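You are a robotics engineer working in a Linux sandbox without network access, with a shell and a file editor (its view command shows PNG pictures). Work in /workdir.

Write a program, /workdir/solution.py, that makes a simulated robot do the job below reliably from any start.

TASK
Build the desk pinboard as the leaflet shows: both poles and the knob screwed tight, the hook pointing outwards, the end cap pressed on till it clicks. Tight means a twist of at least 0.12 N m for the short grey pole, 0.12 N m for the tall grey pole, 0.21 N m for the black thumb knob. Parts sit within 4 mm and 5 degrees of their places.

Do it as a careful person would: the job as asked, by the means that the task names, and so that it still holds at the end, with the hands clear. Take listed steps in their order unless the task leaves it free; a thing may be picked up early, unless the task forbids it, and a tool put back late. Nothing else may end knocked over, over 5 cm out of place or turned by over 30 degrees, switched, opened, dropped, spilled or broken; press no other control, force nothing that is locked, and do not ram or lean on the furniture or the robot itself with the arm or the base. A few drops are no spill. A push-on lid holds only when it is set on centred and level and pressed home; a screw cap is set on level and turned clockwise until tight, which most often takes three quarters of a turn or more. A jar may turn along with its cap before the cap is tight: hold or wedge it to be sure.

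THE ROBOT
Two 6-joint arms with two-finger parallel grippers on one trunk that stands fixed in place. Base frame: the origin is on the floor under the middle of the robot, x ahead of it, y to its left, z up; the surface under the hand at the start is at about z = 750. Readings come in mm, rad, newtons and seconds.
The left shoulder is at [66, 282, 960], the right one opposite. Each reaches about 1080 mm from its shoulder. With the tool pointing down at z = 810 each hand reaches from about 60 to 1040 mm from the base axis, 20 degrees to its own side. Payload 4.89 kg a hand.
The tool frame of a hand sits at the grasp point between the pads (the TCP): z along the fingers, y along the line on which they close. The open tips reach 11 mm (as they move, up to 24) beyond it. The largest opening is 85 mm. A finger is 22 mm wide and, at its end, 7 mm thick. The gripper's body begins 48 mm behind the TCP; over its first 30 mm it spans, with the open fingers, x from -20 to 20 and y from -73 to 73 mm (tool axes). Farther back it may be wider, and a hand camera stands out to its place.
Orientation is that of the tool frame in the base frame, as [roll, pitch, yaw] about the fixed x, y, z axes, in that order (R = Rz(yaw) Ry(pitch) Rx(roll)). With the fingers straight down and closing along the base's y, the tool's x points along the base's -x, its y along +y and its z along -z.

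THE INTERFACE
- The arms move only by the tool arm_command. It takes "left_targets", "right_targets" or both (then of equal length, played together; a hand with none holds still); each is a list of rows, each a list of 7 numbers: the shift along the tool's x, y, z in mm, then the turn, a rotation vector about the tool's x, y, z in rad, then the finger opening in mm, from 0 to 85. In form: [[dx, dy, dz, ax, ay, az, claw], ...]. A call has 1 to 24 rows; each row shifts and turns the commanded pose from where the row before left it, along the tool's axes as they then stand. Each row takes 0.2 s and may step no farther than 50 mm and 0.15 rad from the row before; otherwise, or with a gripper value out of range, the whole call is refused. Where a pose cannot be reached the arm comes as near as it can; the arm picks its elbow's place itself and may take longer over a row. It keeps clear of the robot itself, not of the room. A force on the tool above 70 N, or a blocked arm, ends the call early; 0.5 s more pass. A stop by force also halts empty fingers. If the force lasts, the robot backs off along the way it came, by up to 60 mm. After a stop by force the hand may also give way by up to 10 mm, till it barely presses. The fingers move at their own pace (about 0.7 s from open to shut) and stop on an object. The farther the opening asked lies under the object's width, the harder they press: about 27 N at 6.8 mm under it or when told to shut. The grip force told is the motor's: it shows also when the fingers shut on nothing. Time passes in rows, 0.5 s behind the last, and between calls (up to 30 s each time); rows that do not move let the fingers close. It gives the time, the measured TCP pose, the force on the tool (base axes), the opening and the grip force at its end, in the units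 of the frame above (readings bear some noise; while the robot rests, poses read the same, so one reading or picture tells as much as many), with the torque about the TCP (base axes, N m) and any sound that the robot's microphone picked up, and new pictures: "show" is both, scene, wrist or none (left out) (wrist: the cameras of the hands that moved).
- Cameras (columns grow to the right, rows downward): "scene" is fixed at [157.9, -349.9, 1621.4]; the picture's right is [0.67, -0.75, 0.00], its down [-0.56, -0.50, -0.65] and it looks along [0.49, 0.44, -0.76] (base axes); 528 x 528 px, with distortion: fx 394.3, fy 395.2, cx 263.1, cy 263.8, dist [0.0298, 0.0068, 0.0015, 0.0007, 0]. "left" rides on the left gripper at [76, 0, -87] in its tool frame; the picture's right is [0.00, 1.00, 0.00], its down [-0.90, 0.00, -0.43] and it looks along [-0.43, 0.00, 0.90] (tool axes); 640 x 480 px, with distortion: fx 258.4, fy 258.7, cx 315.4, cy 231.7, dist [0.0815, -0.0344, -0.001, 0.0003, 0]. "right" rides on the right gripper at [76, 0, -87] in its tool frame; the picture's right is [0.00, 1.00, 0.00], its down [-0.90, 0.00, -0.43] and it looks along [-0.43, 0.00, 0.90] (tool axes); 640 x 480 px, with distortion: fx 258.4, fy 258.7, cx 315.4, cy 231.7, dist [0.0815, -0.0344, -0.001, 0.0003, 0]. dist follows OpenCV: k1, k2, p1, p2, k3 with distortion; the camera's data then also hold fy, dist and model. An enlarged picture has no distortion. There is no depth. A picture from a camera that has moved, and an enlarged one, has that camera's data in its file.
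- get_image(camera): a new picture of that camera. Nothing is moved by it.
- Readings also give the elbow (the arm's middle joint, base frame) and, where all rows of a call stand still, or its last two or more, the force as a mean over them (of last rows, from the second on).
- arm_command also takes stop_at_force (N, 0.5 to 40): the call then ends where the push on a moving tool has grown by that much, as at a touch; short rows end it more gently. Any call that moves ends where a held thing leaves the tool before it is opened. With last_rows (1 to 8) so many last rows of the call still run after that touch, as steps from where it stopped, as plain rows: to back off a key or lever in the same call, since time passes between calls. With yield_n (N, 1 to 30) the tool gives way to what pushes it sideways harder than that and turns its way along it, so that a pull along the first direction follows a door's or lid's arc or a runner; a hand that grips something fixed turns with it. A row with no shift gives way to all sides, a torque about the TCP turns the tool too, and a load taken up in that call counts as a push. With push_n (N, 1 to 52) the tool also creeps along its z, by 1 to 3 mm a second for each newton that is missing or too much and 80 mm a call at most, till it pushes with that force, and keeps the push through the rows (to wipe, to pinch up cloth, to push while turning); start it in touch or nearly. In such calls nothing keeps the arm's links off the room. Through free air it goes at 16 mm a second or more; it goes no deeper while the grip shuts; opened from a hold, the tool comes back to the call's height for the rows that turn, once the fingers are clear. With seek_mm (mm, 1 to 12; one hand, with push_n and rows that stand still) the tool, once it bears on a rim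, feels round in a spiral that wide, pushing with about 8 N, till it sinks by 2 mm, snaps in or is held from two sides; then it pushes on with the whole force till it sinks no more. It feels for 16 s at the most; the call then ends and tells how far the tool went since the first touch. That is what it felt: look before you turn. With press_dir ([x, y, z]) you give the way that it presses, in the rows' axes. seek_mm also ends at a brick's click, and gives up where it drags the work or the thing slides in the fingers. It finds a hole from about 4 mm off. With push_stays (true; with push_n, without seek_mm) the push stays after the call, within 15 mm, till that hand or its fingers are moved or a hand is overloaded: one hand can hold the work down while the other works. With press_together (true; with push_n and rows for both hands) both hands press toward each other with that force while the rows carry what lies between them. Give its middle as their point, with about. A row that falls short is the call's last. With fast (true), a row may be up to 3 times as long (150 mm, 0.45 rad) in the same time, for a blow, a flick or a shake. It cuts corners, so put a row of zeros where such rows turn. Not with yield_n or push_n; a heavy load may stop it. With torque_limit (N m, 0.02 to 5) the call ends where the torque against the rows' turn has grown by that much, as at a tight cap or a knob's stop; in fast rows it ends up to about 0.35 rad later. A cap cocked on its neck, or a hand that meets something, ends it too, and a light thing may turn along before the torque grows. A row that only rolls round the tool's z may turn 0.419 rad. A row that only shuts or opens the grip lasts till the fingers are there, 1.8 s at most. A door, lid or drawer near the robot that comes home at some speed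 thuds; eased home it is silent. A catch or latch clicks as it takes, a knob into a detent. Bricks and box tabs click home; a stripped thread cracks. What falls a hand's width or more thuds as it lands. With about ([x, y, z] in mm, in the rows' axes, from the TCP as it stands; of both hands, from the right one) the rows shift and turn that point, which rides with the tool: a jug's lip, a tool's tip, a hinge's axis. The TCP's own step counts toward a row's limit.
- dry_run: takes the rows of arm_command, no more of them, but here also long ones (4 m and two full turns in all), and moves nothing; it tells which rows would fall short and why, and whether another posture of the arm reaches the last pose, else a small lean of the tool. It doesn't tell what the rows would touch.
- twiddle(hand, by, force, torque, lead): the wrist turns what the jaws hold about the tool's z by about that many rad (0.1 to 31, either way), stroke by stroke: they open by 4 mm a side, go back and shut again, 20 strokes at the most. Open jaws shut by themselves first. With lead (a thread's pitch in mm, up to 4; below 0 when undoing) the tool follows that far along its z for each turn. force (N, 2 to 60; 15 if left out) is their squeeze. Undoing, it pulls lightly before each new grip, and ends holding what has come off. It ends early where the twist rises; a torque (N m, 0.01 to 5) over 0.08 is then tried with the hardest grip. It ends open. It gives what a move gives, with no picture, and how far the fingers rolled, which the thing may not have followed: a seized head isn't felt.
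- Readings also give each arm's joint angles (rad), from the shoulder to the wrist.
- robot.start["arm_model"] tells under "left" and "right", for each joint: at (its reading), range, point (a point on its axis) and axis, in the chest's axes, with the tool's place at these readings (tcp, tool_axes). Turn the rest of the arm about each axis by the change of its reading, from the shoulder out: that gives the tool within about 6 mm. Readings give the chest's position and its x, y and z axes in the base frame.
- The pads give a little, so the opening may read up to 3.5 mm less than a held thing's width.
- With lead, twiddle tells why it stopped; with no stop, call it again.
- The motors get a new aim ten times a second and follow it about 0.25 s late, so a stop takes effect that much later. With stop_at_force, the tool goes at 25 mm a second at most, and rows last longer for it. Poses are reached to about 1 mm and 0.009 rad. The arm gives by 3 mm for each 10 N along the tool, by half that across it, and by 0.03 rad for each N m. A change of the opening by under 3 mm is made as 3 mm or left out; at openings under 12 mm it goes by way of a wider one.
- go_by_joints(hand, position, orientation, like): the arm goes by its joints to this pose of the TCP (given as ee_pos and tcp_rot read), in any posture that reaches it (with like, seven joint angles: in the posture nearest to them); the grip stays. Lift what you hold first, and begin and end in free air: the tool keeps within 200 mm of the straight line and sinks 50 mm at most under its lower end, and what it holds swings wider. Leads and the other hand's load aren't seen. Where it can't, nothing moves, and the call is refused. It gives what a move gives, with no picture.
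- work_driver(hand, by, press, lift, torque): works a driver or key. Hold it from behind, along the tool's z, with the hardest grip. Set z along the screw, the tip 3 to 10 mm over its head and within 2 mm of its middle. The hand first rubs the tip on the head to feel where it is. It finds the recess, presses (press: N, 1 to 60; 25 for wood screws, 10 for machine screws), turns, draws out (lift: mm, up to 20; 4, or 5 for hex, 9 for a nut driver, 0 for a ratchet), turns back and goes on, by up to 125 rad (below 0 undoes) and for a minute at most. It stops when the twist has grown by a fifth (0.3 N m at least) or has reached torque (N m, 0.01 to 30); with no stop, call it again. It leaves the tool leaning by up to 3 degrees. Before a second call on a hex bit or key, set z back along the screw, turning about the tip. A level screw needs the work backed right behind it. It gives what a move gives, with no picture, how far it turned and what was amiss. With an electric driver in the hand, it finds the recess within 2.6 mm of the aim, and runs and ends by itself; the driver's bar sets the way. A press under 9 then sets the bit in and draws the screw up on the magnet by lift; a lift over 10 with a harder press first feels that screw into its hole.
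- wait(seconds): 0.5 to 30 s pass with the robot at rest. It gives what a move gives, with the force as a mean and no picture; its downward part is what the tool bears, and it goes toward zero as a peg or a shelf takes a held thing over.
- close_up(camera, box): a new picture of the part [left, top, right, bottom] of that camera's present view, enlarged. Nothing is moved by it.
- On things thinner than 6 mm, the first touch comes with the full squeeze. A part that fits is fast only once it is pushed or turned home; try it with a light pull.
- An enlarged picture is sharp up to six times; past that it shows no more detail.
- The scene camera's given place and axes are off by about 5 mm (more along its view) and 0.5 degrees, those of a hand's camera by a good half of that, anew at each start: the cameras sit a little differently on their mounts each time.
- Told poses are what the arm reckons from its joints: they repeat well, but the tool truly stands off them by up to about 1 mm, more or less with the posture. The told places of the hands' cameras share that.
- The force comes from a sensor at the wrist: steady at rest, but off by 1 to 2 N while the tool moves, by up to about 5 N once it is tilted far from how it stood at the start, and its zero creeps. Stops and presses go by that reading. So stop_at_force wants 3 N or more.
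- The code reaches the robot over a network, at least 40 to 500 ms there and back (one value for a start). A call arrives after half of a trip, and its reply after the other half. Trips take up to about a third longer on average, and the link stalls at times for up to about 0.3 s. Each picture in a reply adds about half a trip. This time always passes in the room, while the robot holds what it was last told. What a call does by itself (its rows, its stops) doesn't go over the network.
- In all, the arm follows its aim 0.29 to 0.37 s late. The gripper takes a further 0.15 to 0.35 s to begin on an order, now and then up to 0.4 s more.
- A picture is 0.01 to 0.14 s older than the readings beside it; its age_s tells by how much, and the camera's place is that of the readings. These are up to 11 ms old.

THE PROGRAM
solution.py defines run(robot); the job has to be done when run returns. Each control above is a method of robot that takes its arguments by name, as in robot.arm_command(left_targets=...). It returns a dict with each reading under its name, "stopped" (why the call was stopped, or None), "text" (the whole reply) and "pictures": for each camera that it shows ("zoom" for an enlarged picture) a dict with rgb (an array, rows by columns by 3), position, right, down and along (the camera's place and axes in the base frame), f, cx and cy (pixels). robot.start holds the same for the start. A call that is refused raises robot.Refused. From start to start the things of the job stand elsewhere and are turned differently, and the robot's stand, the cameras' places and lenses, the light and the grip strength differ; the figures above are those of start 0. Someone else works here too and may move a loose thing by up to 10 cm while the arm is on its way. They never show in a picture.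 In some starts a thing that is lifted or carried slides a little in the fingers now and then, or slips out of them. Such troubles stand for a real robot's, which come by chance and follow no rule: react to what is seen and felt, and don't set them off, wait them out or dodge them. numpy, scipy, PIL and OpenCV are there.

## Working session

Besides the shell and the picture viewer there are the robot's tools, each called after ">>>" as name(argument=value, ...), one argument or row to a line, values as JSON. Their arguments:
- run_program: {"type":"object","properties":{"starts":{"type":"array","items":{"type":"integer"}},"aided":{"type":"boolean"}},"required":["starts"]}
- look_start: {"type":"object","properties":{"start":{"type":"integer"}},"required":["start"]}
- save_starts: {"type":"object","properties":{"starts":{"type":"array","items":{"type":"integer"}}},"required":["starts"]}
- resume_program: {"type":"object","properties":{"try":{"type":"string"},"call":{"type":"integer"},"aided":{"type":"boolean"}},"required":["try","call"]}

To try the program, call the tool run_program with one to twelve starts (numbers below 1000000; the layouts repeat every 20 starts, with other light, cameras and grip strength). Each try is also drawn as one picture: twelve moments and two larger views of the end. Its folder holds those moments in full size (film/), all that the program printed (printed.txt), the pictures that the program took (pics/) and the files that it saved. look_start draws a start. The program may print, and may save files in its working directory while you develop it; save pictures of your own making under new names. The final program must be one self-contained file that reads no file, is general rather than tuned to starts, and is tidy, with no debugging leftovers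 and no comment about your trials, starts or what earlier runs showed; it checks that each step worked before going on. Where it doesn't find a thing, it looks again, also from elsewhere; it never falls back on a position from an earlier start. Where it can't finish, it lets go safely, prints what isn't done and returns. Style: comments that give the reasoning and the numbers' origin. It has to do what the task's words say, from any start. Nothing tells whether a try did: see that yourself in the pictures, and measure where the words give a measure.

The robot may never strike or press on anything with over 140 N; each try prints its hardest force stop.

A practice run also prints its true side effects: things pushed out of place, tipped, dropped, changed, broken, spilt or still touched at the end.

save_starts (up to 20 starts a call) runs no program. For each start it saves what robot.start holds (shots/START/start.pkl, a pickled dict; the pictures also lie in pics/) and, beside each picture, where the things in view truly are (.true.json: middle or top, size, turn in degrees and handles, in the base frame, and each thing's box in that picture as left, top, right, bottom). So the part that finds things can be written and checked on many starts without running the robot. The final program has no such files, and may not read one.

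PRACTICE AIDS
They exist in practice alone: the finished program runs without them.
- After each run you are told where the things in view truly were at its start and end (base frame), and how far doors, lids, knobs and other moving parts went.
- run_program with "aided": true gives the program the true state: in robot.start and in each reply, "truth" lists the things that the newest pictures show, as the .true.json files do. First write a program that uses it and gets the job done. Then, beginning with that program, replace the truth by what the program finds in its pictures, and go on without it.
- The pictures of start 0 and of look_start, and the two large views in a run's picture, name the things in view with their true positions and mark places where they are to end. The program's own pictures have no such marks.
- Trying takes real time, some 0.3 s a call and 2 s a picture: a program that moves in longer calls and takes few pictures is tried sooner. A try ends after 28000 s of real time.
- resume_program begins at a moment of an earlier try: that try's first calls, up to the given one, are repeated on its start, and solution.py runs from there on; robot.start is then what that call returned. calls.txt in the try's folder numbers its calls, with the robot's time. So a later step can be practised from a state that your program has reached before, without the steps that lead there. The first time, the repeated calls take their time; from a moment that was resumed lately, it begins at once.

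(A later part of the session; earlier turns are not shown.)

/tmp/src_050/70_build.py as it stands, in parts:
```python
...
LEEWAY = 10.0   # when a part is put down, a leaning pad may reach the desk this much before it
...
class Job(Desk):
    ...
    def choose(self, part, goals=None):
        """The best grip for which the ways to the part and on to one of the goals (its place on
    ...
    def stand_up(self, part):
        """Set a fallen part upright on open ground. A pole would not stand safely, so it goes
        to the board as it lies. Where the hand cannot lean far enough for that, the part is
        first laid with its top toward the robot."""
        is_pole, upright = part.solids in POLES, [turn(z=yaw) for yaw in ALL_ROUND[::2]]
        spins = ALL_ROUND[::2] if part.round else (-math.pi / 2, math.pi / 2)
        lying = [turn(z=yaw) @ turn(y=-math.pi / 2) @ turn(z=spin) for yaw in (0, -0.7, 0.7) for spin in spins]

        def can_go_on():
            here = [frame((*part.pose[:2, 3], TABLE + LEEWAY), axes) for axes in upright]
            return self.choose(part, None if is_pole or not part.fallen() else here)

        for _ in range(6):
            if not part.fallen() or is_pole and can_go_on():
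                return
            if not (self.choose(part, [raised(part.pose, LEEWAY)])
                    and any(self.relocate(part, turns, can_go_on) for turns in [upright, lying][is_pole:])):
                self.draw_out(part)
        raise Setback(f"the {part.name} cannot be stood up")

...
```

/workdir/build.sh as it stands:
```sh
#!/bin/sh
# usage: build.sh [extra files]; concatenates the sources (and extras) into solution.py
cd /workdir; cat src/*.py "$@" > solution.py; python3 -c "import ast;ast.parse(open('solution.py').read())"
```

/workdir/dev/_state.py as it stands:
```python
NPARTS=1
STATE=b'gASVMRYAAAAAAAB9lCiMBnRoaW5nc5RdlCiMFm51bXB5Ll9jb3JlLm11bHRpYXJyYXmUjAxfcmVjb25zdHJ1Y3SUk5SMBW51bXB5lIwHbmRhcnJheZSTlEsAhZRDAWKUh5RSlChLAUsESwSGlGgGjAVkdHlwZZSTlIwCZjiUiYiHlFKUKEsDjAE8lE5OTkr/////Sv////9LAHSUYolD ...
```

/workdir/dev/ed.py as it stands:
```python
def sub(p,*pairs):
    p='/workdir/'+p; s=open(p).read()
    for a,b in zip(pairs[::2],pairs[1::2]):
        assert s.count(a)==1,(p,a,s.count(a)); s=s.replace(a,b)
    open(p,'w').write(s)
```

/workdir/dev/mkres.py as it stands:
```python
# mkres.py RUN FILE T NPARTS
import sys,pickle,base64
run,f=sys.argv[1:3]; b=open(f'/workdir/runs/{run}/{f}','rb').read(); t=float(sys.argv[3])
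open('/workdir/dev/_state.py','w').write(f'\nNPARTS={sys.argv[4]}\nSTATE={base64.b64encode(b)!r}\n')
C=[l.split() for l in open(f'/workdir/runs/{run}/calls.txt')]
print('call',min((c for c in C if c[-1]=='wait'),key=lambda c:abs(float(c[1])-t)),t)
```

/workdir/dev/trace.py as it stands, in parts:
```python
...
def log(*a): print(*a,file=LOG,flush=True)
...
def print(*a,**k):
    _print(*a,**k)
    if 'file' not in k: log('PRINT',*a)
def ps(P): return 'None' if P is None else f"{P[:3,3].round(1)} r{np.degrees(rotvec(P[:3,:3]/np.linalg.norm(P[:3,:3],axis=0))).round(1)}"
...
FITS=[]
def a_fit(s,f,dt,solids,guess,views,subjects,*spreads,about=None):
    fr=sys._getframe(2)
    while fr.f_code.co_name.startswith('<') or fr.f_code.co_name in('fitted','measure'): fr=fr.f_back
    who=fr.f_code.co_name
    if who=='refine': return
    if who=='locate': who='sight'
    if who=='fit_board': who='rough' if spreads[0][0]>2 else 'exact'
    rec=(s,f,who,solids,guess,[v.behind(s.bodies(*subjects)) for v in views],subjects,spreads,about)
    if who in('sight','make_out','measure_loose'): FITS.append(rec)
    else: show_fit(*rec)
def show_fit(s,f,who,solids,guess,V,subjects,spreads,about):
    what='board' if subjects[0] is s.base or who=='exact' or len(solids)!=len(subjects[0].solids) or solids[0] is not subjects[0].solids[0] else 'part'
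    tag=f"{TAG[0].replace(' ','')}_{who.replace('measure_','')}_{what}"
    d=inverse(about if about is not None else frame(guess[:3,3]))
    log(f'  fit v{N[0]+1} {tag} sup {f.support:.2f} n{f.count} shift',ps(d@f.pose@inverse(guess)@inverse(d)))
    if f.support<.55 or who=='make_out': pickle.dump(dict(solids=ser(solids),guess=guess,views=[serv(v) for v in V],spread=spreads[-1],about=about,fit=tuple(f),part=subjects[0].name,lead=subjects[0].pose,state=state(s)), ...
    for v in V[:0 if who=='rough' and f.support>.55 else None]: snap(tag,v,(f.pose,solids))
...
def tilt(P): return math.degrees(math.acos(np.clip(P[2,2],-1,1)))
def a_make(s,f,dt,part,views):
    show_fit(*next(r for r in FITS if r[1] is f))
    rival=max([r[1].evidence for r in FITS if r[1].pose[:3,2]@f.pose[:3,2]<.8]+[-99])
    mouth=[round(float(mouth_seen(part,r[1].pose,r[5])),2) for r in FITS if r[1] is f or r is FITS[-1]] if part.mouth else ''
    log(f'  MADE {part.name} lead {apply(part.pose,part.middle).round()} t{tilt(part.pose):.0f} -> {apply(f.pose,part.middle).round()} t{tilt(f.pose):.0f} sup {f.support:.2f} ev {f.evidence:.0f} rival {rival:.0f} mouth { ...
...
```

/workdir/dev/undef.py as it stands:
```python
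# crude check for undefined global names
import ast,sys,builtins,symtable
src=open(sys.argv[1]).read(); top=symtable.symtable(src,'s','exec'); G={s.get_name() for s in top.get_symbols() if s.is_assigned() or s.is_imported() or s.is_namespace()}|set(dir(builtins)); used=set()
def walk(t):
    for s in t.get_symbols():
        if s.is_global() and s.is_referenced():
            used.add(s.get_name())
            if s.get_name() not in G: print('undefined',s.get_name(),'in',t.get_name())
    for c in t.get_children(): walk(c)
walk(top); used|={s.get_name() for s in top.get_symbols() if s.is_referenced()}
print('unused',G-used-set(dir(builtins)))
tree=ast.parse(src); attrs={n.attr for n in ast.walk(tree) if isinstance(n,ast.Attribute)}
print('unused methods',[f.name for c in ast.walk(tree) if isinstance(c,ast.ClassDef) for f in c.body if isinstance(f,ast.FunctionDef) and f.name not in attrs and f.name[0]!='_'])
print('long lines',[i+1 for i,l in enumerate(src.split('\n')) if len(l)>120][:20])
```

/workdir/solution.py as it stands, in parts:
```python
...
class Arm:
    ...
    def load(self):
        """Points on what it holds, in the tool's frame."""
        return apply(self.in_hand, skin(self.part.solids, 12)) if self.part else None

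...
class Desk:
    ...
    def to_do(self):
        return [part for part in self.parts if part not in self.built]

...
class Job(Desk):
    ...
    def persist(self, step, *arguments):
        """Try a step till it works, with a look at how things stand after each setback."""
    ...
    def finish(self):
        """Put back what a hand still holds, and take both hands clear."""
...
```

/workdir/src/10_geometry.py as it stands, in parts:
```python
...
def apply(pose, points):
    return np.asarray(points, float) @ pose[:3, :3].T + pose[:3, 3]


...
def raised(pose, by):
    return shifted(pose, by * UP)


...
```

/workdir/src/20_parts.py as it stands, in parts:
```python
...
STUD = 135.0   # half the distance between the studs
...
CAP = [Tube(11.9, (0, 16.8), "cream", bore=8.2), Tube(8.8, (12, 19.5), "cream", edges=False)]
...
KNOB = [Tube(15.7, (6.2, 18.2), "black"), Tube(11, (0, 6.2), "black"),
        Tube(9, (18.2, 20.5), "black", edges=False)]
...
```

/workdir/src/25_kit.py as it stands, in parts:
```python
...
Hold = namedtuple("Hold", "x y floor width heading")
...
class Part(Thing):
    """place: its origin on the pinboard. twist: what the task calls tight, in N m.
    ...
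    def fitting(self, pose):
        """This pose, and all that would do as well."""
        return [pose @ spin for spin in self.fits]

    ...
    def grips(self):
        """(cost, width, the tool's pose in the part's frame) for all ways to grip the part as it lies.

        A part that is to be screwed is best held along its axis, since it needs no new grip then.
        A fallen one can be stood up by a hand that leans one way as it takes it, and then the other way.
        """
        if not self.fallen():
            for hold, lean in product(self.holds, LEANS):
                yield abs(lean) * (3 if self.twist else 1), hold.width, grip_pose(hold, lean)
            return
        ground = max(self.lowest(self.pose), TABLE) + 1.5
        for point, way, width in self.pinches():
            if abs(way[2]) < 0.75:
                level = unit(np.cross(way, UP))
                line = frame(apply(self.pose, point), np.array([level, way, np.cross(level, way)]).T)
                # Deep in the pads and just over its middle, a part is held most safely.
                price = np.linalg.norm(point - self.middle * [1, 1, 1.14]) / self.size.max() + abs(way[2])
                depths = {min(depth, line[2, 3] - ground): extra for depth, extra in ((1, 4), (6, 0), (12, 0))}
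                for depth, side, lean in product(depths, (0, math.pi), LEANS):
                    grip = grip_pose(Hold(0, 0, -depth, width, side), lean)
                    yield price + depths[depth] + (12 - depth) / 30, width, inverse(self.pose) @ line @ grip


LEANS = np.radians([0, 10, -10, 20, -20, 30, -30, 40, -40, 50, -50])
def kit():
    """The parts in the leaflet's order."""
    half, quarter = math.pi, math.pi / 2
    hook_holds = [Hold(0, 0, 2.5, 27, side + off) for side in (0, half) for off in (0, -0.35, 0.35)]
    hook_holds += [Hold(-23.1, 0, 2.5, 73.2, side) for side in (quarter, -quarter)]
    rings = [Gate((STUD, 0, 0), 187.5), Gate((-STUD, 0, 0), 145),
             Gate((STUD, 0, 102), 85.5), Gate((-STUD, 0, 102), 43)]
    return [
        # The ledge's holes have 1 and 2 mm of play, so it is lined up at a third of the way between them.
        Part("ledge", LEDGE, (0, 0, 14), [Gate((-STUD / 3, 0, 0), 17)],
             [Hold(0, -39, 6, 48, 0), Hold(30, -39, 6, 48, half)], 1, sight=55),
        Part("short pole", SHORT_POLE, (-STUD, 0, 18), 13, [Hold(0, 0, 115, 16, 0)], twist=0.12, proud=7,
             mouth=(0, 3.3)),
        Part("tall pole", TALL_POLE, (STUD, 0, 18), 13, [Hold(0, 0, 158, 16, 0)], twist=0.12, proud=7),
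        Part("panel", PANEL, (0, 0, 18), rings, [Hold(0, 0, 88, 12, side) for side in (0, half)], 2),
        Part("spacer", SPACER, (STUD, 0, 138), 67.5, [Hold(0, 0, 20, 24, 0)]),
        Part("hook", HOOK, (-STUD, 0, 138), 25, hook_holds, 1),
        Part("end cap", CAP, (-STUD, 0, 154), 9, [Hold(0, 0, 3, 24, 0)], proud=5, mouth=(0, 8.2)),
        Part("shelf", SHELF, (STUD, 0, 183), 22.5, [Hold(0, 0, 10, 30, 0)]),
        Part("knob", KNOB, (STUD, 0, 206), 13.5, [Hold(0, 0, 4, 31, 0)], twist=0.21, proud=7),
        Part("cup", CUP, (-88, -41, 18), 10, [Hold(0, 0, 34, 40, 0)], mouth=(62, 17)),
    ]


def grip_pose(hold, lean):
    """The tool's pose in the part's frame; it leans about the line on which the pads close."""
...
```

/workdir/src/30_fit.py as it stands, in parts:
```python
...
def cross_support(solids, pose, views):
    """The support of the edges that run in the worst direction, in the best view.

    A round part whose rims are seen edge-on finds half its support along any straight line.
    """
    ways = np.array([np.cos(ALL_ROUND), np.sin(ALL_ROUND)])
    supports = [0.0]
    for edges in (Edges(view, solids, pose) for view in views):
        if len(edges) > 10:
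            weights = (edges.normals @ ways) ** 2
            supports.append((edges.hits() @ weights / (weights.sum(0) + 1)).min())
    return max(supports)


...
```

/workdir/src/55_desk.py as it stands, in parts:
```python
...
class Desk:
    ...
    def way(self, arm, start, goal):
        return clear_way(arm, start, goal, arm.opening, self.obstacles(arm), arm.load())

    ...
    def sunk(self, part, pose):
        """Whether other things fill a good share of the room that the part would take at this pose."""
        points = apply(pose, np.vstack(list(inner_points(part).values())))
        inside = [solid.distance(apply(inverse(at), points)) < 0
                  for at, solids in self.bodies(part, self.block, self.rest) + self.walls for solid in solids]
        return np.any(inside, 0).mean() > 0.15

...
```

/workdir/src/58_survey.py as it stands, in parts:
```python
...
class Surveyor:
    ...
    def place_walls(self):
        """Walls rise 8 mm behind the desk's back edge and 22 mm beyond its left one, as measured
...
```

```bash
cd /workdir && PYTHONPATH=dev python - <<'E'
from ed import sub
sub('src/70_build.py',"""            if not (self.choose(part, [raised(part.pose, LEEWAY)])
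""","""            if not (self.choose(part, part.fitting(raised(part.pose, LEEWAY)))
""")
sub('src/25_kit.py',"""            for hold, lean in product(self.holds, LEANS):
                yield abs(lean) * (3 if self.twist else 1), hold.width, grip_pose(hold, lean)
""","""            for hold, lean in product(self.holds, LEANS):
                price = abs(lean) * (3 if self.twist else 1) + (hold.floor - self.holds[0].floor) / 2
                yield price, hold.width, grip_pose(hold, lean)
""","""        A fallen one can be stood up by a hand that leans one way as it takes it, and then the other way.
""","""        A high, shallow hold is the last resort, for a part that has dropped into the ledge's ring.
        A fallen part can be stood up by a hand that leans one way as it takes it, and then the other way.
""","""        Part("end cap", CAP, (-STUD, 0, 154), 9, [Hold(0, 0, 3, 24, 0)], proud=5, mouth=(0, 8.2)),
""","""        Part("end cap", CAP, (-STUD, 0, 154), 9, [Hold(0, 0, floor, 24, 0) for floor in (3, 11)], proud=5,
             mouth=(0, 8.2)),
""","""        Part("knob", KNOB, (STUD, 0, 206), 13.5, [Hold(0, 0, 4, 31, 0)], twist=0.21, proud=7),
""","""        Part("knob", KNOB, (STUD, 0, 206), 13.5, [Hold(0, 0, floor, 31, 0) for floor in (4, 11)], twist=0.21,
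             proud=7),
""")
sub('dev/trace.py',"""    show_fit(*next(r for r in FITS if r[1] is f))
""","""    if f is None:
        r=max(FITS,key=lambda r:r[1].evidence); show_fit(*r); log(f'  NOT MADE {part.name} lead {apply(part.pose,part.middle).round()} best {apply(r[1].pose,part.middle).round()} t{tilt(r[1].pose):.0f} sup {r[1].support:.2f} cross {cross_support(part.solids,r[1].pose,r[5]):.2f} sunk {s.sunk(part,r[1].pose)} ({dt:.0f}s)'); return
    show_fit(*next(r for r in FITS if r[1] is f))
""")
E
cat dev/sd.py dev/sv.py | head -60
./build.sh && (timeout 550 python dev/mc2.py 0 12 > /tmp/mc2a.txt 2>&1 & timeout 550 python dev/mc2.py 12 12 > /tmp/mc2b.txt 2>&1; wait); cat /tmp/mc2a.txt /tmp/mc2b.txt
```

```text
from lib import *
CAM=frame((76,0,-87),np.array([[0,1,0],[-.902,0,-.431],[-.431,0,.902]]).T)
class FR:
    def __init__(s,n): s.start=pickle.load(open(f'/workdir/shots/{n%20}/start.pkl','rb'))
def mk(rgb,f,centre,told,mount,screens):
    o=object.__new__(View); o.rgb=rgb; o.f=f; o.centre=centre; o.told=told; o.pose=told@mount; o.screens=screens; o._slopes={}; return o
def data(s,cal=True):
    if s>=20:
        D=pickle.load(open(f'/workdir/runs/027_start{s}/data.pkl','rb')); A={h:Arm(FR(s),h) for h in('left','right')}
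        f=lambda d:mk(cv2.imdecode(d['png'],-1),d['f'],d['centre'],d['told'],D['cal'][d['hand']] if cal else np.eye(4),[(d['tool'],gripper(85))]+A['left' if d['hand']=='right' else 'right'].bodies(d['other']))
        return [f(d) for d in D['first']],[f(d) for d in D['stations']],D['truth']
    D=pickle.load(open(f'/workdir/runs/005_start{s}/data.pkl','rb')); T=D['truth']; M={h:np.eye(4) for h in('left','right')}
    if cal:
        for h in M: M[h],Q,e=calibrate(LEDGE,tpose(T['pen ledge'],(0,26)),[View(z,np.eye(4)) for z,_ in D['cal'][h]],np.eye(4))
    vs=[View(z,M[h]) for h,z in D['survey']]
    for v in vs: v.screens=[(v.told@inverse(CAM),gripper(85))]
    return None,vs,T
ALL=list(range(10))+list(range(30,39))
# sv.py RUN IDX [names]  : replay a dumped survey, verbose for the named things
from ld import *
from sd import FR
import time,re
def unview(v):
    o=object.__new__(View); o.rgb=cv2.imdecode(v['png'],-1); o.hand=v.get('hand') or ('left' if v['told'][1,3]>0 else 'right'); o.f=v['f']; o.centre=v['centre']; o.told=v['told']; o.pose=v['pose']; o.screens=[(p,unser(s)) for p,s in v['screens']]; o._slopes={}; return o
def world(run,f):
    S=pickle.load(open(f'/workdir/runs/{run}/{f}','rb')); job=Job(FR(int(run.split('start')[1].split('_')[0])))
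    P={p.name:p for p in job.parts}
    for t,(pose,astray) in zip(job.things,S['things']): t.pose,t.astray=pose,astray
    job.built=[P[n] for n in S['built']]; job.top=unser(S['top'])[0]; job.hues=S.get('hues',{}); job.walls=[(p,unser(s)) for p,s in S['walls']]
    for a,d in zip(job.arms,S['arms']): a.__dict__.update(d); a.part=P.get(d['part']); a.pose=a.aim; a.width=a.held if a.part else a.opening
    return job,[unview(v) for v in S.get('views',[])]
if __name__=='__main__':
    job,V=world(sys.argv[1],f'survey{int(sys.argv[2]):03d}.pkl'); WANT=sys.argv[3].split(',') if len(sys.argv)>3 else []
    _r=Survey.refine; last={}
    def refine(s,t,g,u):
        f=_r(s,t,g,u)
        if t.name in WANT:
            judge=s.scan.judge(t); col=lambda P:judge(P[None],ring_points(t,raised(P,-750)))[0]
            print('  ',t.name,g[:3,3].round(),round(math.degrees(heading(g))),f'col {col(g):.2f} -> ',ps(f.pose),f'{f.support:.2f} n{f.count} col {col(f.pose):.2f}'); last.setdefault(t,(f.pose,t.solids))
        return f
    Survey.refine=refine
    t0=time.time(); S=Survey(job,V,job.things); print('missing',[t.name for t in job.things if t not in S.found],f'{time.time()-t0:.0f}s')
    ims=[]
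    for v in V:
        im=v.rgb.copy()
        for P,So in [t.body for t in S.found]: im=draw(v,So,P,im,(0,255,0))
        for t,(P,So) in last.items(): im=draw(v,So,P,im)
        ims.append(im)
    mont(ims,3,sc=.75)
0 start122 base-90 end cap ring t180 axis67 at[-86. -36.  28.] :: l w24/46 take50 put42 ->[451. 124.] t90 | r w24/46 take50 put40 ->[444. 122.] t0 | FINAL l w24/46 take0 put0 ->[596. 178.] t0 78s
1 start96 base-87 spacer tray t90 axis11 at[ 36. -43.  30.] :: l w24/46 take48 put50 ->[632. 126.] t0 | FINAL l w24/46 take0 put0 ->[787.  21.] t0 70s
2 start122 base-90 end cap ring t92 axis-29 at[-87. -48.  30.] :: l w24/46 take52 put42 ->[444. 138.] t0 | FINAL l w24/46 take0 put0 ->[596. 178.] t0 38s
3 start122 base-90 hook tray t90 axis-93 at[ 50. -44.  32.] :: r w73/85 take40 put50 ->[467. -30.] t0 | FINAL l w73/85 take0 put0 ->[596. 178.] t0 8s
4 start120 base-89 knob tray t0 axis0 at[ 86. -38.  29.] :: FINAL NONE 9s
5 start120 base-89 end cap tray t0 axis0 at[ 32. -45.  28.] :: FINAL r w24/46 take20 put20 ->[688. 108.] t0 4s
12 start99 base-88 end cap tray t92 axis130 at[-10. -35.  30.] :: l w24/46 take52 put54 ->[483. 108.] t90 | l w24/46 take40 put50 ->[476. 106.] t0 | FINAL l w24/46 take0 put0 ->[622. 284.] t0 221s
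13 start123 base-80 hook tray t0 axis0 at[ 36. -46.  29.] :: FINAL NONE 3s
14 start75 base-82 knob ring t0 axis0 at[-90. -41.  29.] :: FINAL l w31/53 take30 put30 ->[763. -27.] t0 5s
15 start123 base-80 end cap tray t180 axis-156 at[-23. -33.  28.] :: l w24/46 take50 put40 ->[555.  28.] t90 | l w24/46 take40 put50 ->[548.  26.] t0 | FINAL l w24/46 take0 put0 ->[690. 110.] t0 83s
16 start98 base-95 spacer tray t90 axis-165 at[-20. -42.  30.] :: l w24/46 take48 put50 ->[608. 122.] t0 | FINAL l w24/46 take0 put0 ->[747. -24.] t0 91s
17 start121 base-92 end cap ring t0 axis0 at[-87. -44.  28.] :: FINAL l w24/46 take20 put20 ->[578. 296.] t0 10s
18 start123 base-80 hook tray t90 axis95 at[ 74. -35.  32.] :: r w73/85 take30 put30 ->[ 603. -131.] t90 | r w73/85 take50 put40 ->[ 584. -161.] t0 | FINAL r w73/85 take0 put0 ->[690. 110.] t0 55s
19 start98 base-95 knob tray t180 axis-45 at[ 20. -41.  29.] :: l w31/53 take50 put40 ->[612. 101.] t90 | l w31/53 take50 put40 ->[604. 102.] t0 | FINAL l w31/53 take0 put0 ->[746. -23.] t0 64s
```

```bash
cd /workdir && head -5 runs/052_start232/calls.txt; wc -l runs/052_start232/calls.txt; cat > dev/res2.py <<'E'

# ---- dev: go on from a rebuilt state, just after a slip
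class R:
    def __init__(s,robot):
        s.r=robot; s.start=dict(robot.start)
        s.start['arm_model']={'left':{'point':[[60,420,0]]},'right':{'point':[[60,-420,0]]}}
        s.start['pictures']={h:robot.get_image(camera=h)['pictures'][h] for h in('left','right')}
        s.start['chest position']=[0,0,960]
    def __getattr__(s,n): return getattr(s.r,n)
def unser(L):
    out=[]
    for n,d in L:
        o=object.__new__(globals()[n]); o.__dict__.update(d); out.append(o)
    return out
def run(robot):
    import base64; S=pickle.loads(base64.b64decode(STATE))
    job=Job(R(robot)); P={p.name:p for p in job.parts}
    for t,(pose,astray) in zip(job.things,S['things']): t.pose,t.astray=pose,astray
    job.built=[P[n] for n in S['built']]; job.top=unser(S['top'])[0]; job.hues=S['hues']; job.surveyor.place_walls()
    for a,d in zip(job.arms,S['arms']):
        a.mount,a.camera=d['mount'],d['camera']; a.opening=85. if a.width>80 else 0.; log(a.hand,ps(a.pose),a.width,a.root)
    job.surveyor.calibrated=True
    lost=job.to_do()[0]; lost.astray,lost.pose=True,None
    try:
        job.persist(job.recover)
        for part in job.to_do()[:NPARTS]: job.persist(job.fit_on,part)
        if not job.to_do(): job.persist(job.aim_hook,job.parts[5])
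        print('DONE')
    except Setback as e: print('Giving up',e)
    finally: job.finish()
E
python - <<'E'
import pickle
S=pickle.load(open('/workdir/shots/12/start.pkl','rb')); print(S['arm_model']['left']['point'][0],S['arm_model']['right']['point'][0],S['chest position'])
E
python dev/mkres.py 051_start232 rebuilt.pkl 1117 4; ./build.sh dev/trace.py dev/res2.py dev/_state.py; python dev/undef.py solution.py
```

```text
1 1.7 s arm_command
2 3.4 s arm_command
3 5.1 s arm_command
4 6.5 s arm_command
5 6.6 s close_up
694 runs/052_start232/calls.txt
[60.0, 420.0, 0.0] [60.0, -420.0, 0.0] [0.0, -0.3, 959.9]
call ['414', '1117.3', 's', 'wait'] 1117.0
unused {'DUMP', 'run', 'traceback'}
unused methods []
long lines [2537, 2542, 2545, 2547, 2549, 2565, 2579, 2583, 2590, 2603, 2606, 2607, 2613, 2614, 2616, 2619, 2627, 2631, 2632, 2633]
```

>>> resume_program(
  try="051_start232",
  call=414,
)

```text
start 232: the program crashed; ended at 1155 s after 26 calls; force stops 0; side effects: none; picture: runs/056_start232/film.png
truly, at the start (base frame, mm): pinboard base middle [716.0, 30.0, 765.0], turned -93.0 degrees; pen ledge middle [586.0, 33.0, 760.0], turned -90.0 degrees; pink felt panel middle [806.0, 375.0, 816.0], turned -90.0 degrees; headset hook middle [887.0, 147.0, 761.0], turned 124.0 degrees; purple spacer middle [809.0, 14.0, 772.0], turned 76.0 degrees; small maple shelf middle [604.0, 295.0, 761.0], turned -112.0 degrees; teal pen cup middle [722.0, 292.0, 781.0], turned 81.0 degrees; short grey pole middle [689.0, -296.0, 828.0], turned -92.0 degrees; tall grey pole middle [687.0, -360.0, 857.0], turned -92.0 degrees; cream end cap middle [542.0, -158.0, 760.0], turned -4.0 degrees; black thumb knob middle [559.0, -316.0, 760.0], turned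 68.0 degrees; pole block middle [688.0, -328.0, 768.0], turned -92.0 degrees; pinboard leaflet middle [908.0, -135.0, 895.0], turned -90.0 degrees; panel rest middle [806.0, 375.0, 764.0], turned -90.0 degrees; board wiper middle [610.0, -485.0, 760.0], turned 4.0 degrees; yellow card pack middle [750.0, -485.0, 760.0], turned -6.0 degrees
truly, at the end (base frame, mm): pinboard base middle [716.0, 30.0, 765.0], turned -93.0 degrees; pen ledge middle [713.0, 30.0, 774.0], turned -93.0 degrees; pink felt panel middle [739.0, 28.0, 828.0], turned 87.0 degrees; headset hook middle [746.0, 187.0, 898.0], turned -93.0 degrees; purple spacer middle [733.0, -106.0, 910.0], turned 103.0 degrees; small maple shelf middle [604.0, 295.0, 761.0], turned -112.0 degrees; teal pen cup middle [722.0, 292.0, 781.0], turned 81.0 degrees; short grey pole middle [745.0, 163.0, 840.0], turned -19.0 degrees; tall grey pole middle [733.0, -106.0, 869.0], turned -87.0 degrees; cream end cap middle [694.0, 122.0, 781.0], turned 84.0 degrees; black thumb knob middle [559.0, -316.0, 760.0], turned 68.0 degrees
truly, parts that move: brown kit box lid flap turns from 90 (shut) to 0 (open) degrees: 0 at the start, 0 to 0 on the way, 0 at the end
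Traceback (most recent call last):
  File "solution.py", line 2671, in run
    job.persist(job.recover)
    ~~~~~~~~~~~^^^^^^^^^^^^^
  File "solution.py", line 2481, in persist
    return step(*arguments)
  File "solution.py", line 2457, in recover
    self.surveyor.survey([self.base] + [part for part in at_rest if part.astray or part is self.to_do()[0]])
    ~~~~~~~~~~~~~~~~~~~~^^^^^^^^^^^^^^^^^^^^^^^^^^^^^^^^^^^^^^^^^^^^^^^^^^^^^^^^^^^^^^^^^^^^^^^^^^^^^^^^^^^^
  File "solution.py", line 1717, in survey
    self.find_corner(views)
    ~~~~~~~~~~~~~~~~^^^^^^^
  File "solution.py", line 1678, in find_corner
    corner = self.desk.fit(DESK_TOP, frame(self.desk.top.high), views, [], (25, 25, 0, 0, 0, 0))
  File "solution.py", line 2555, in g
    if after: after(self,r,time.process_time()-t,*a,**k)
              ~~~~~^^^^^^^^^^^^^^^^^^^^^^^^^^^^^^^^^^^^^
  File "solution.py", line 2577, in a_fit
    else: show_fit(*rec)
          ~~~~~~~~^^^^^^
  File "solution.py", line 2579, in show_fit
    what='board' if subjects[0] is s.base or who=='exact' or len(solids)!=len(subjects[0].solids) or solids[0] is not subjects[0].solids[0] else 'part'
                    ~~~~~~~~^^^
IndexError: list index out of range
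```

```bash
cd /workdir && PYTHONPATH=dev python - <<'E'
from ed import sub
sub('dev/trace.py',"""    if who=='refine': return
""","""    if who=='refine': return
    if who=='find_corner': return log('corner',f.pose[:3,3],f'{f.support:.2f}')
""")
E
./build.sh dev/trace.py dev/res2.py dev/_state.py
```

```text
(no output)
```

>>> resume_program(
  try="051_start232",
  call=414,
)

```text
start 232: the program ran to its end; ended at 2071 s after 366 calls; force stops 0; side effects: none; picture: runs/057_start232/film.png
truly, at the start (base frame, mm): pinboard base middle [716.0, 30.0, 765.0], turned -93.0 degrees; pen ledge middle [586.0, 33.0, 760.0], turned -90.0 degrees; pink felt panel middle [806.0, 375.0, 816.0], turned -90.0 degrees; headset hook middle [887.0, 147.0, 761.0], turned 124.0 degrees; purple spacer middle [809.0, 14.0, 772.0], turned 76.0 degrees; small maple shelf middle [604.0, 295.0, 761.0], turned -112.0 degrees; teal pen cup middle [722.0, 292.0, 781.0], turned 81.0 degrees; short grey pole middle [689.0, -296.0, 828.0], turned -92.0 degrees; tall grey pole middle [687.0, -360.0, 857.0], turned -92.0 degrees; cream end cap middle [542.0, -158.0, 760.0], turned -4.0 degrees; black thumb knob middle [559.0, -316.0, 760.0], turned 68.0 degrees; pole block middle [688.0, -328.0, 768.0], turned -92.0 degrees; pinboard leaflet middle [908.0, -135.0, 895.0], turned -90.0 degrees; panel rest middle [806.0, 375.0, 764.0], turned -90.0 degrees; board wiper middle [610.0, -485.0, 760.0], turned 4.0 degrees; yellow card pack middle [750.0, -485.0, 760.0], turned -6.0 degrees
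truly, at the end (base frame, mm): pinboard base middle [716.0, 30.0, 765.0], turned -93.0 degrees; pen ledge middle [713.0, 30.0, 774.0], turned -93.0 degrees; pink felt panel middle [739.0, 28.0, 828.0], turned 87.0 degrees; headset hook middle [746.0, 187.0, 898.0], turned -93.0 degrees; purple spacer middle [733.0, -106.0, 910.0], turned 103.0 degrees; small maple shelf middle [733.0, -106.0, 944.0], turned -144.0 degrees; teal pen cup middle [703.0, 119.0, 799.0], turned 84.0 degrees; short grey pole middle [745.0, 163.0, 840.0], turned -19.0 degrees; tall grey pole middle [733.0, -106.0, 869.0], turned -83.0 degrees; cream end cap middle [745.0, 163.0, 914.0], turned -47.0 degrees; black thumb knob middle [733.0, -106.0, 966.0], turned 62.0 degrees
truly, parts that move: brown kit box lid flap turns from 90 (shut) to 0 (open) degrees: 0 at the start, 0 to 0 on the way, 0 at the end; brown kit box left lid wing turns from 90 (shut) to 0 (open) degrees: 0 at the start, 0 to 0 on the way, 0 at the end; brown kit box right lid wing turns from 90 (shut) to 0 (open) degrees: 0 at the start, 0 to 0 on the way, 0 at the end; brown kit box lid turns from 90 (shut) to 0 (open) degrees: 0 at the start, 0 to 0 on the way, 0 at the end
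Setback: the shelf has slipped out of its grip
DONE
```

```bash
cd /workdir && cut -c1-230 runs/057_start232/log.txt | grep -v '^    w \|^    \[' | head -90
```

```text
left [733.5 141.5 963.3] r[ -30.  -176.9    0.8] 0.0 [ 60 420 960]
right [ 400.5 -370.5 1200. ] r[-64.5 141.8  14.7] 84.8 [  60 -420  960]
SURVEY v1 6s missing: ['end cap'] 
corner [977.83 579.35 750.  ] 0.90
  lookouts right [-228.    0.  132.] [  59. -220.  132.] (0.9s)
  fit v10 start_make_out_part sup 0.46 n240 shift [-0.1 -0.  -0. ] r[-0.  0.  0.]
  NOT MADE end cap lead [ 745. -501.  775.] best [ 751. -501.  776.] t83 sup 0.46 cross 0.61 sunk True (2s)
  lookouts right [-220.  -59.  132.] [-211.  211.  170.] (0.5s)
  fit v12 start_make_out_part sup 0.44 n248 shift [0.4 3.5 2.7] r[-0.  0. -0.]
  NOT MADE end cap lead [ 964. -443.  852.] best [ 968. -461.  841.] t94 sup 0.44 cross 0.18 sunk False (2s)
  lookouts left [-288.  -77.  170.] [-161.  161.  132.] (0.5s)
  fit v14 start_make_out_part sup 0.41 n265 shift [-0.1  0.1 -0. ] r[0. 0. 0.]
  NOT MADE end cap lead [974. 113. 826.] best [973. 105. 829.] t87 sup 0.41 cross 0.03 sunk False (2s)
  lookouts right [-161. -161.  132.] [-114.  198.  132.] (0.6s)
  fit v16 start_make_out_part sup 0.42 n294 shift [-3.3  0.7  0. ] r[-0.  0. -0.]
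  NOT MADE end cap lead [ 899. -368.  971.] best [ 909. -361.  964.] t102 sup 0.42 cross 0.04 sunk False (2s)
  lookouts right [-228.   -0.  132.] [-197. -342.  223.] (0.6s)
  fit v18 start_make_out_part sup 0.37 n254 shift [ 5.1 -4.1 -8.5] r[-18.9 -14.1   0. ]
  NOT MADE end cap lead [ 948. -358.  864.] best [ 955. -363.  859.] t76 sup 0.37 cross 0.03 sunk False (2s)
  lookouts left [-228.    0.  132.] [ 95. 165. 184.] (0.7s)
  fit v20 start_make_out_part sup 0.53 n188 shift [-0.  0. -0.] r[ 0.  0. -0.]
  NOT MADE end cap lead [745. 163. 914.] best [747. 166. 898.] t164 sup 0.53 cross 0.44 sunk True (2s)
  lookouts left [-95. 165. 184.] [   0. -129.  233.] (0.8s)
  fit v22 start_make_out_part sup 0.71 n327 shift [1.3 0.6 2.7] r[-1.1  0.1 -0. ]
  MADE end cap lead [703. 118. 778.] t0 -> [694. 124. 782.] t131 sup 0.71 ev 101 rival 53 mouth [0.0] sunk False (3s)
EXAMINED end cap True [700.3 120.9 788.4] r[-153.2   37.2   70.7] astray True
===== end cap t1251
STAND UP end cap stand023
relocate end cap 18 False 3s
  choose end cap: left w24 grip [-19.   2. -12.] lean 101 roll 0.15 at [700. 121. 788.] (12.1s)
  fit v24 endcap_loose_part sup 0.79 n138 shift [-0.9 -0.1  0.6] r[ 0.  -0.   2.1]
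FULLTEXT stopped in row 5 (left hand): the force on the tool changed by as much as was asked; the commanded pose now lies on the row's line, as far along as the tool got
put down [601.8 122.  771.9] r[-127.3   -0.   127.3]
  lookouts left [-114.  198.  132.] [-161. -161.  132.] (0.8s)
  fit v25 endcap_make_out_part sup 0.73 n193 shift [ 0.  0. -0.] r[-0.2  0.1 -0. ]
  MADE end cap lead [592. 122. 762.] t90 -> [593. 118. 762.] t98 sup 0.73 ev 63 rival 34 mouth [0.0, -0.27] sunk False (2s)
EXAMINED end cap True [602.4 117.1 763.4] r[-134.3    5.9  117.1] astray True
relocate end cap 54 True 36s
  choose end cap: left w24 grip [-19.   0.  18.] lean 48 roll -0.22 at [602. 117. 763.] (1.9s)
  fit v27 endcap_loose_part sup 0.69 n191 shift [0.5 0.2 0.1] r[ 0.  -0.   0.9]
put down [592. 118. 760.] r[  0.   0. 100.]
  lookouts left [-114.  198.  132.] [-161. -161.  132.] (0.8s)
  fit v28 endcap_make_out_part sup 0.69 n198 shift [ 0. -0.  0.] r[ 0.  -0.1  0. ]
  MADE end cap lead [592. 118. 760.] t0 -> [593. 123. 760.] t2 sup 0.69 ev 57 rival 29 mouth [0.0, -0.34] sunk False (2s)
EXAMINED end cap True [593.5 123.2 750. ] r[ 0.  0. -0.] astray False
relocate end cap 18 True 12s
  choose end cap: left w24 grip [ 0.  0. 27.] lean 0 roll -0.02 at [594. 123. 750.] (4.3s)
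  fit v30 endcap_loose_part sup 0.86 n190 shift [ 0.  -0.4  0.3] r[0. 0. 0.]
  lookouts right [   0. -298.  170.] [-288.  -77.  170.] (0.6s)
  fit v31 endcap_rough_board sup 0.81 n710 shift [-0.5 -0.8  0.4] r[-0.1 -0.3 -0.4]
  fit v31 endcap_exact_board sup 0.76 n337 shift [ 0.1 -0.1  0. ] r[-0.  0.  0.]
  fit v33 endcap_rough_board sup 0.79 n992 shift [ 0.3  0.2 -0.4] r[-0.1 -0.1 -0.3]
  fit v33 endcap_exact_board sup 0.73 n402 shift [0.2 0.1 0.2] r[ 0.   0.  -0.1]
    guesses 0.63/41/z-0 0.63/41/z-0 0.22/-69/z-29
  fit v35 endcap_sight_part sup 0.63 n176 shift [-0.6 -0.2  0.2] r[-0.   1.2 -0. ]
  SIGHT end cap [ 0.5 -0.1 34.1] r[-1.   0.9 89.6]
  fit v39 endcap_rough_board sup 0.79 n986 shift [ 0.3  0.2 -0.5] r[-0.1 -0.1 -0.3]
  fit v39 endcap_exact_board sup 0.73 n400 shift [0.2 0.1 0.2] r[ 0.   0.  -0.1]
  fit v41 endcap_rough_board sup 0.80 n719 shift [-0.3 -0.6  0.2] r[-0.1 -0.2 -0.4]
  fit v41 endcap_exact_board sup 0.76 n347 shift [ 0.1 -0.   0. ] r[-0.  0.  0.]
    guesses 0.68/40/z0 0.27/-37/z-16 0.22/-69/z-29
  fit v43 endcap_sight_part sup 0.68 n143 shift [ 2.1  0.  -0.1] r[-0.5 -3.7  0. ]
  SIGHT end cap [ 0.7 -0.1 34.7] r[ 3.2 -2.6 89.7]
  fit v47 endcap_rough_board sup 0.81 n715 shift [-0.2 -0.6  0.2] r[-0.1 -0.2 -0.4]
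  fit v47 endcap_exact_board sup 0.76 n347 shift [ 0.  -0.1  0. ] r[-0.  0.  0.]
  fit v49 endcap_rough_board sup 0.79 n985 shift [ 0.1  0.4 -0.3] r[-0.  -0.1 -0.3]
  fit v49 endcap_exact_board sup 0.73 n400 shift [0.1 0.  0.2] r[ 0.  0. -0.]
    guesses 0.68/45/z-0 0.64/39/z-0 0.27/-36/z-15
  fit v51 endcap_sight_part sup 0.68 n162 shift [-1.5  0.4  0.3] r[-0.   1.2 -0. ]
  SIGHT end cap [-0.4  0.8 33.2] r[-0.9  0.6 89.7]
FULLTEXT it fell short
  lookouts left [-228.    0.  132.] [ 95. 165. 184.] (0.7s)
  fit v55 endcap_rough_board sup 0.85 n833 shift [ 0.8  1.1 -0.7] r[-0.1 -0.1 -0.3]
  fit v55 endcap_exact_board sup 0.83 n205 shift [0.  0.  0.1] r[ 0.  -0.   0.1]
  fit v57 endcap_rough_board sup 0.81 n1805 shift [0.6 1.1 1.4] r[ 0.1 -0.3 -0. ]
  fit v57 endcap_exact_board sup 0.85 n832 shift [-0.3 -0.8 -0.3] r[ 0. -0.  0.]
  fit v59 endcap_sight_part sup 0.85 n484 shift [ 0.7  0.1 -0. ] r[ 0.6 -0.7  0. ]
  INSPECT end cap [-0.1  0.7 -0. ] r[0.7 0.6 0. ]
===== shelf t1537
  choose shelf: left w30 grip [ 0.  0. 33.] lean 0 roll -0.03 at [604. 296. 750.] (1.0s)
  fit v63 shelf_loose_part sup 0.89 n462 shift [1.  0.3 0.4] r[ 0.  0. -0.]
FULLTEXT stopped in row 11 (left hand): the held thing left the tool; the commanded pose is now the measured one
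PRINT Setback: the shelf has slipped out of its grip
SURVEY v64 6s missing: ['shelf'] 
corner [977.83 579.38 750.  ] 0.90
  lookouts left [-165.   95.  184.] [  -0. -228.  132.] (0.8s)
  fit v73 shelf_make_out_part sup 0.93 n570 shift [ 0. -0.  0.] r[ 0. -0.  0.]
  MADE shelf lead [600. 295. 762.] t0 -> [601. 295. 762.] t0 sup 0.93 ev 301 rival 201 mouth  sunk False (4s)
EXAMINED shelf True [601.  295.5 750. ] r[ 0.  0. -0.] astray False
===== shelf t1616
```

View /workdir/runs/057_start232/film.png

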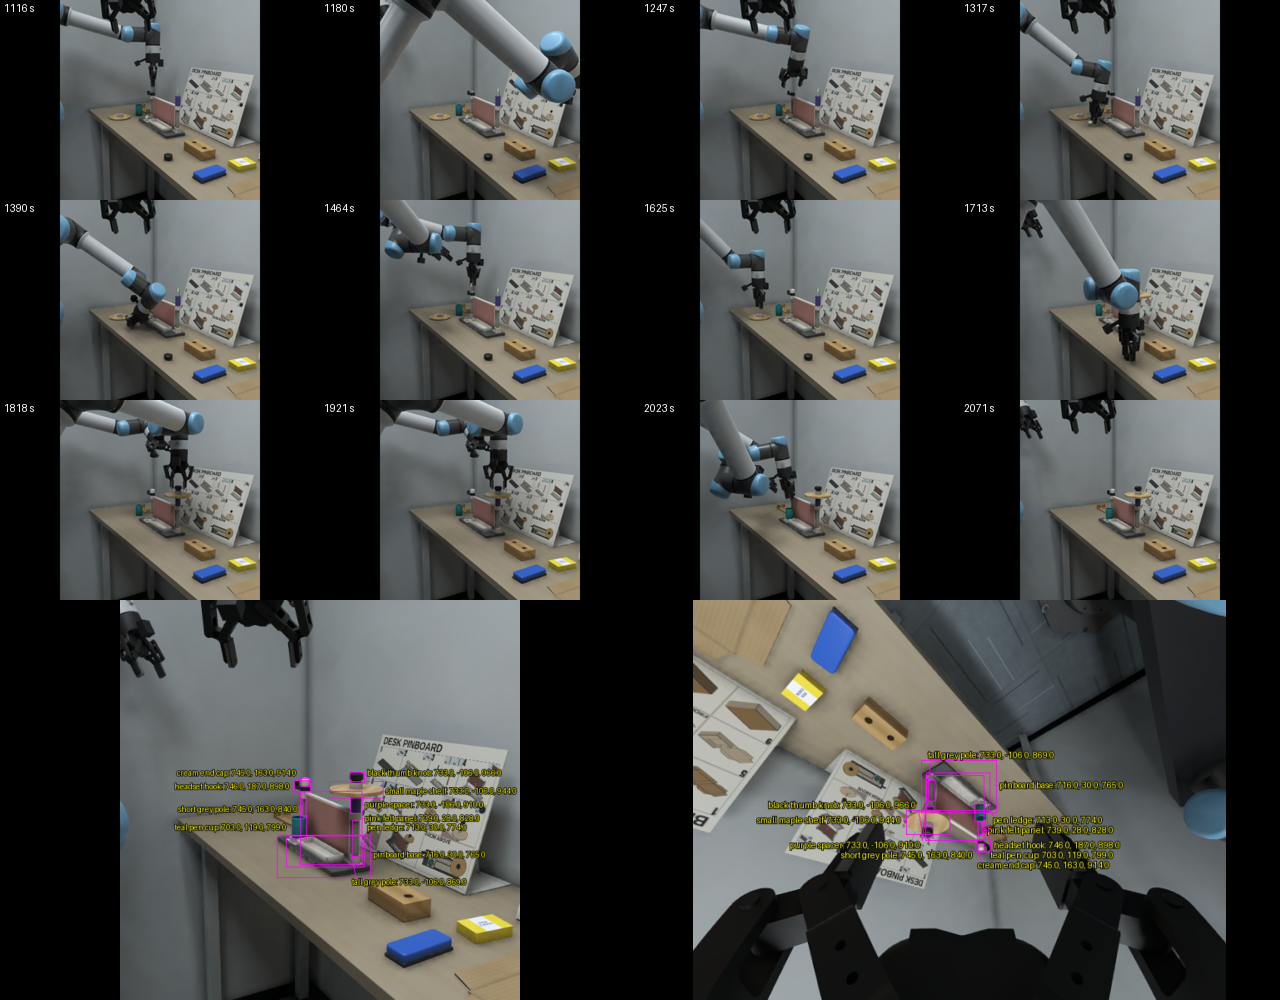

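```bash
cd /workdir && PYTHONPATH=dev python - <<'E'
from ed import sub
sub('src/30_fit.py',"""    A round part whose rims are seen edge-on finds half its support along any straight line.
""","""    A round part whose rims are seen edge-on finds half its support along any straight line.
    Across that line it then finds under 0.2, where a part that is really there finds over 0.3.
""")
E
./build.sh && python dev/undef.py solution.py && cp solution.py /tmp/plain_058.py && rm -rf /tmp/src_058 && cp -r src /tmp/src_058 && wc -l solution.py && grep -n "print(\|open(" solution.py
```

```text
unused {'run'}
unused methods []
long lines []
2526 solution.py
2484:                print(f"Setback: {trouble}")
2521:        print("The pinboard is built.")
2524:        print(f"Giving up, as {trouble}. Not done: {missing}.")
```

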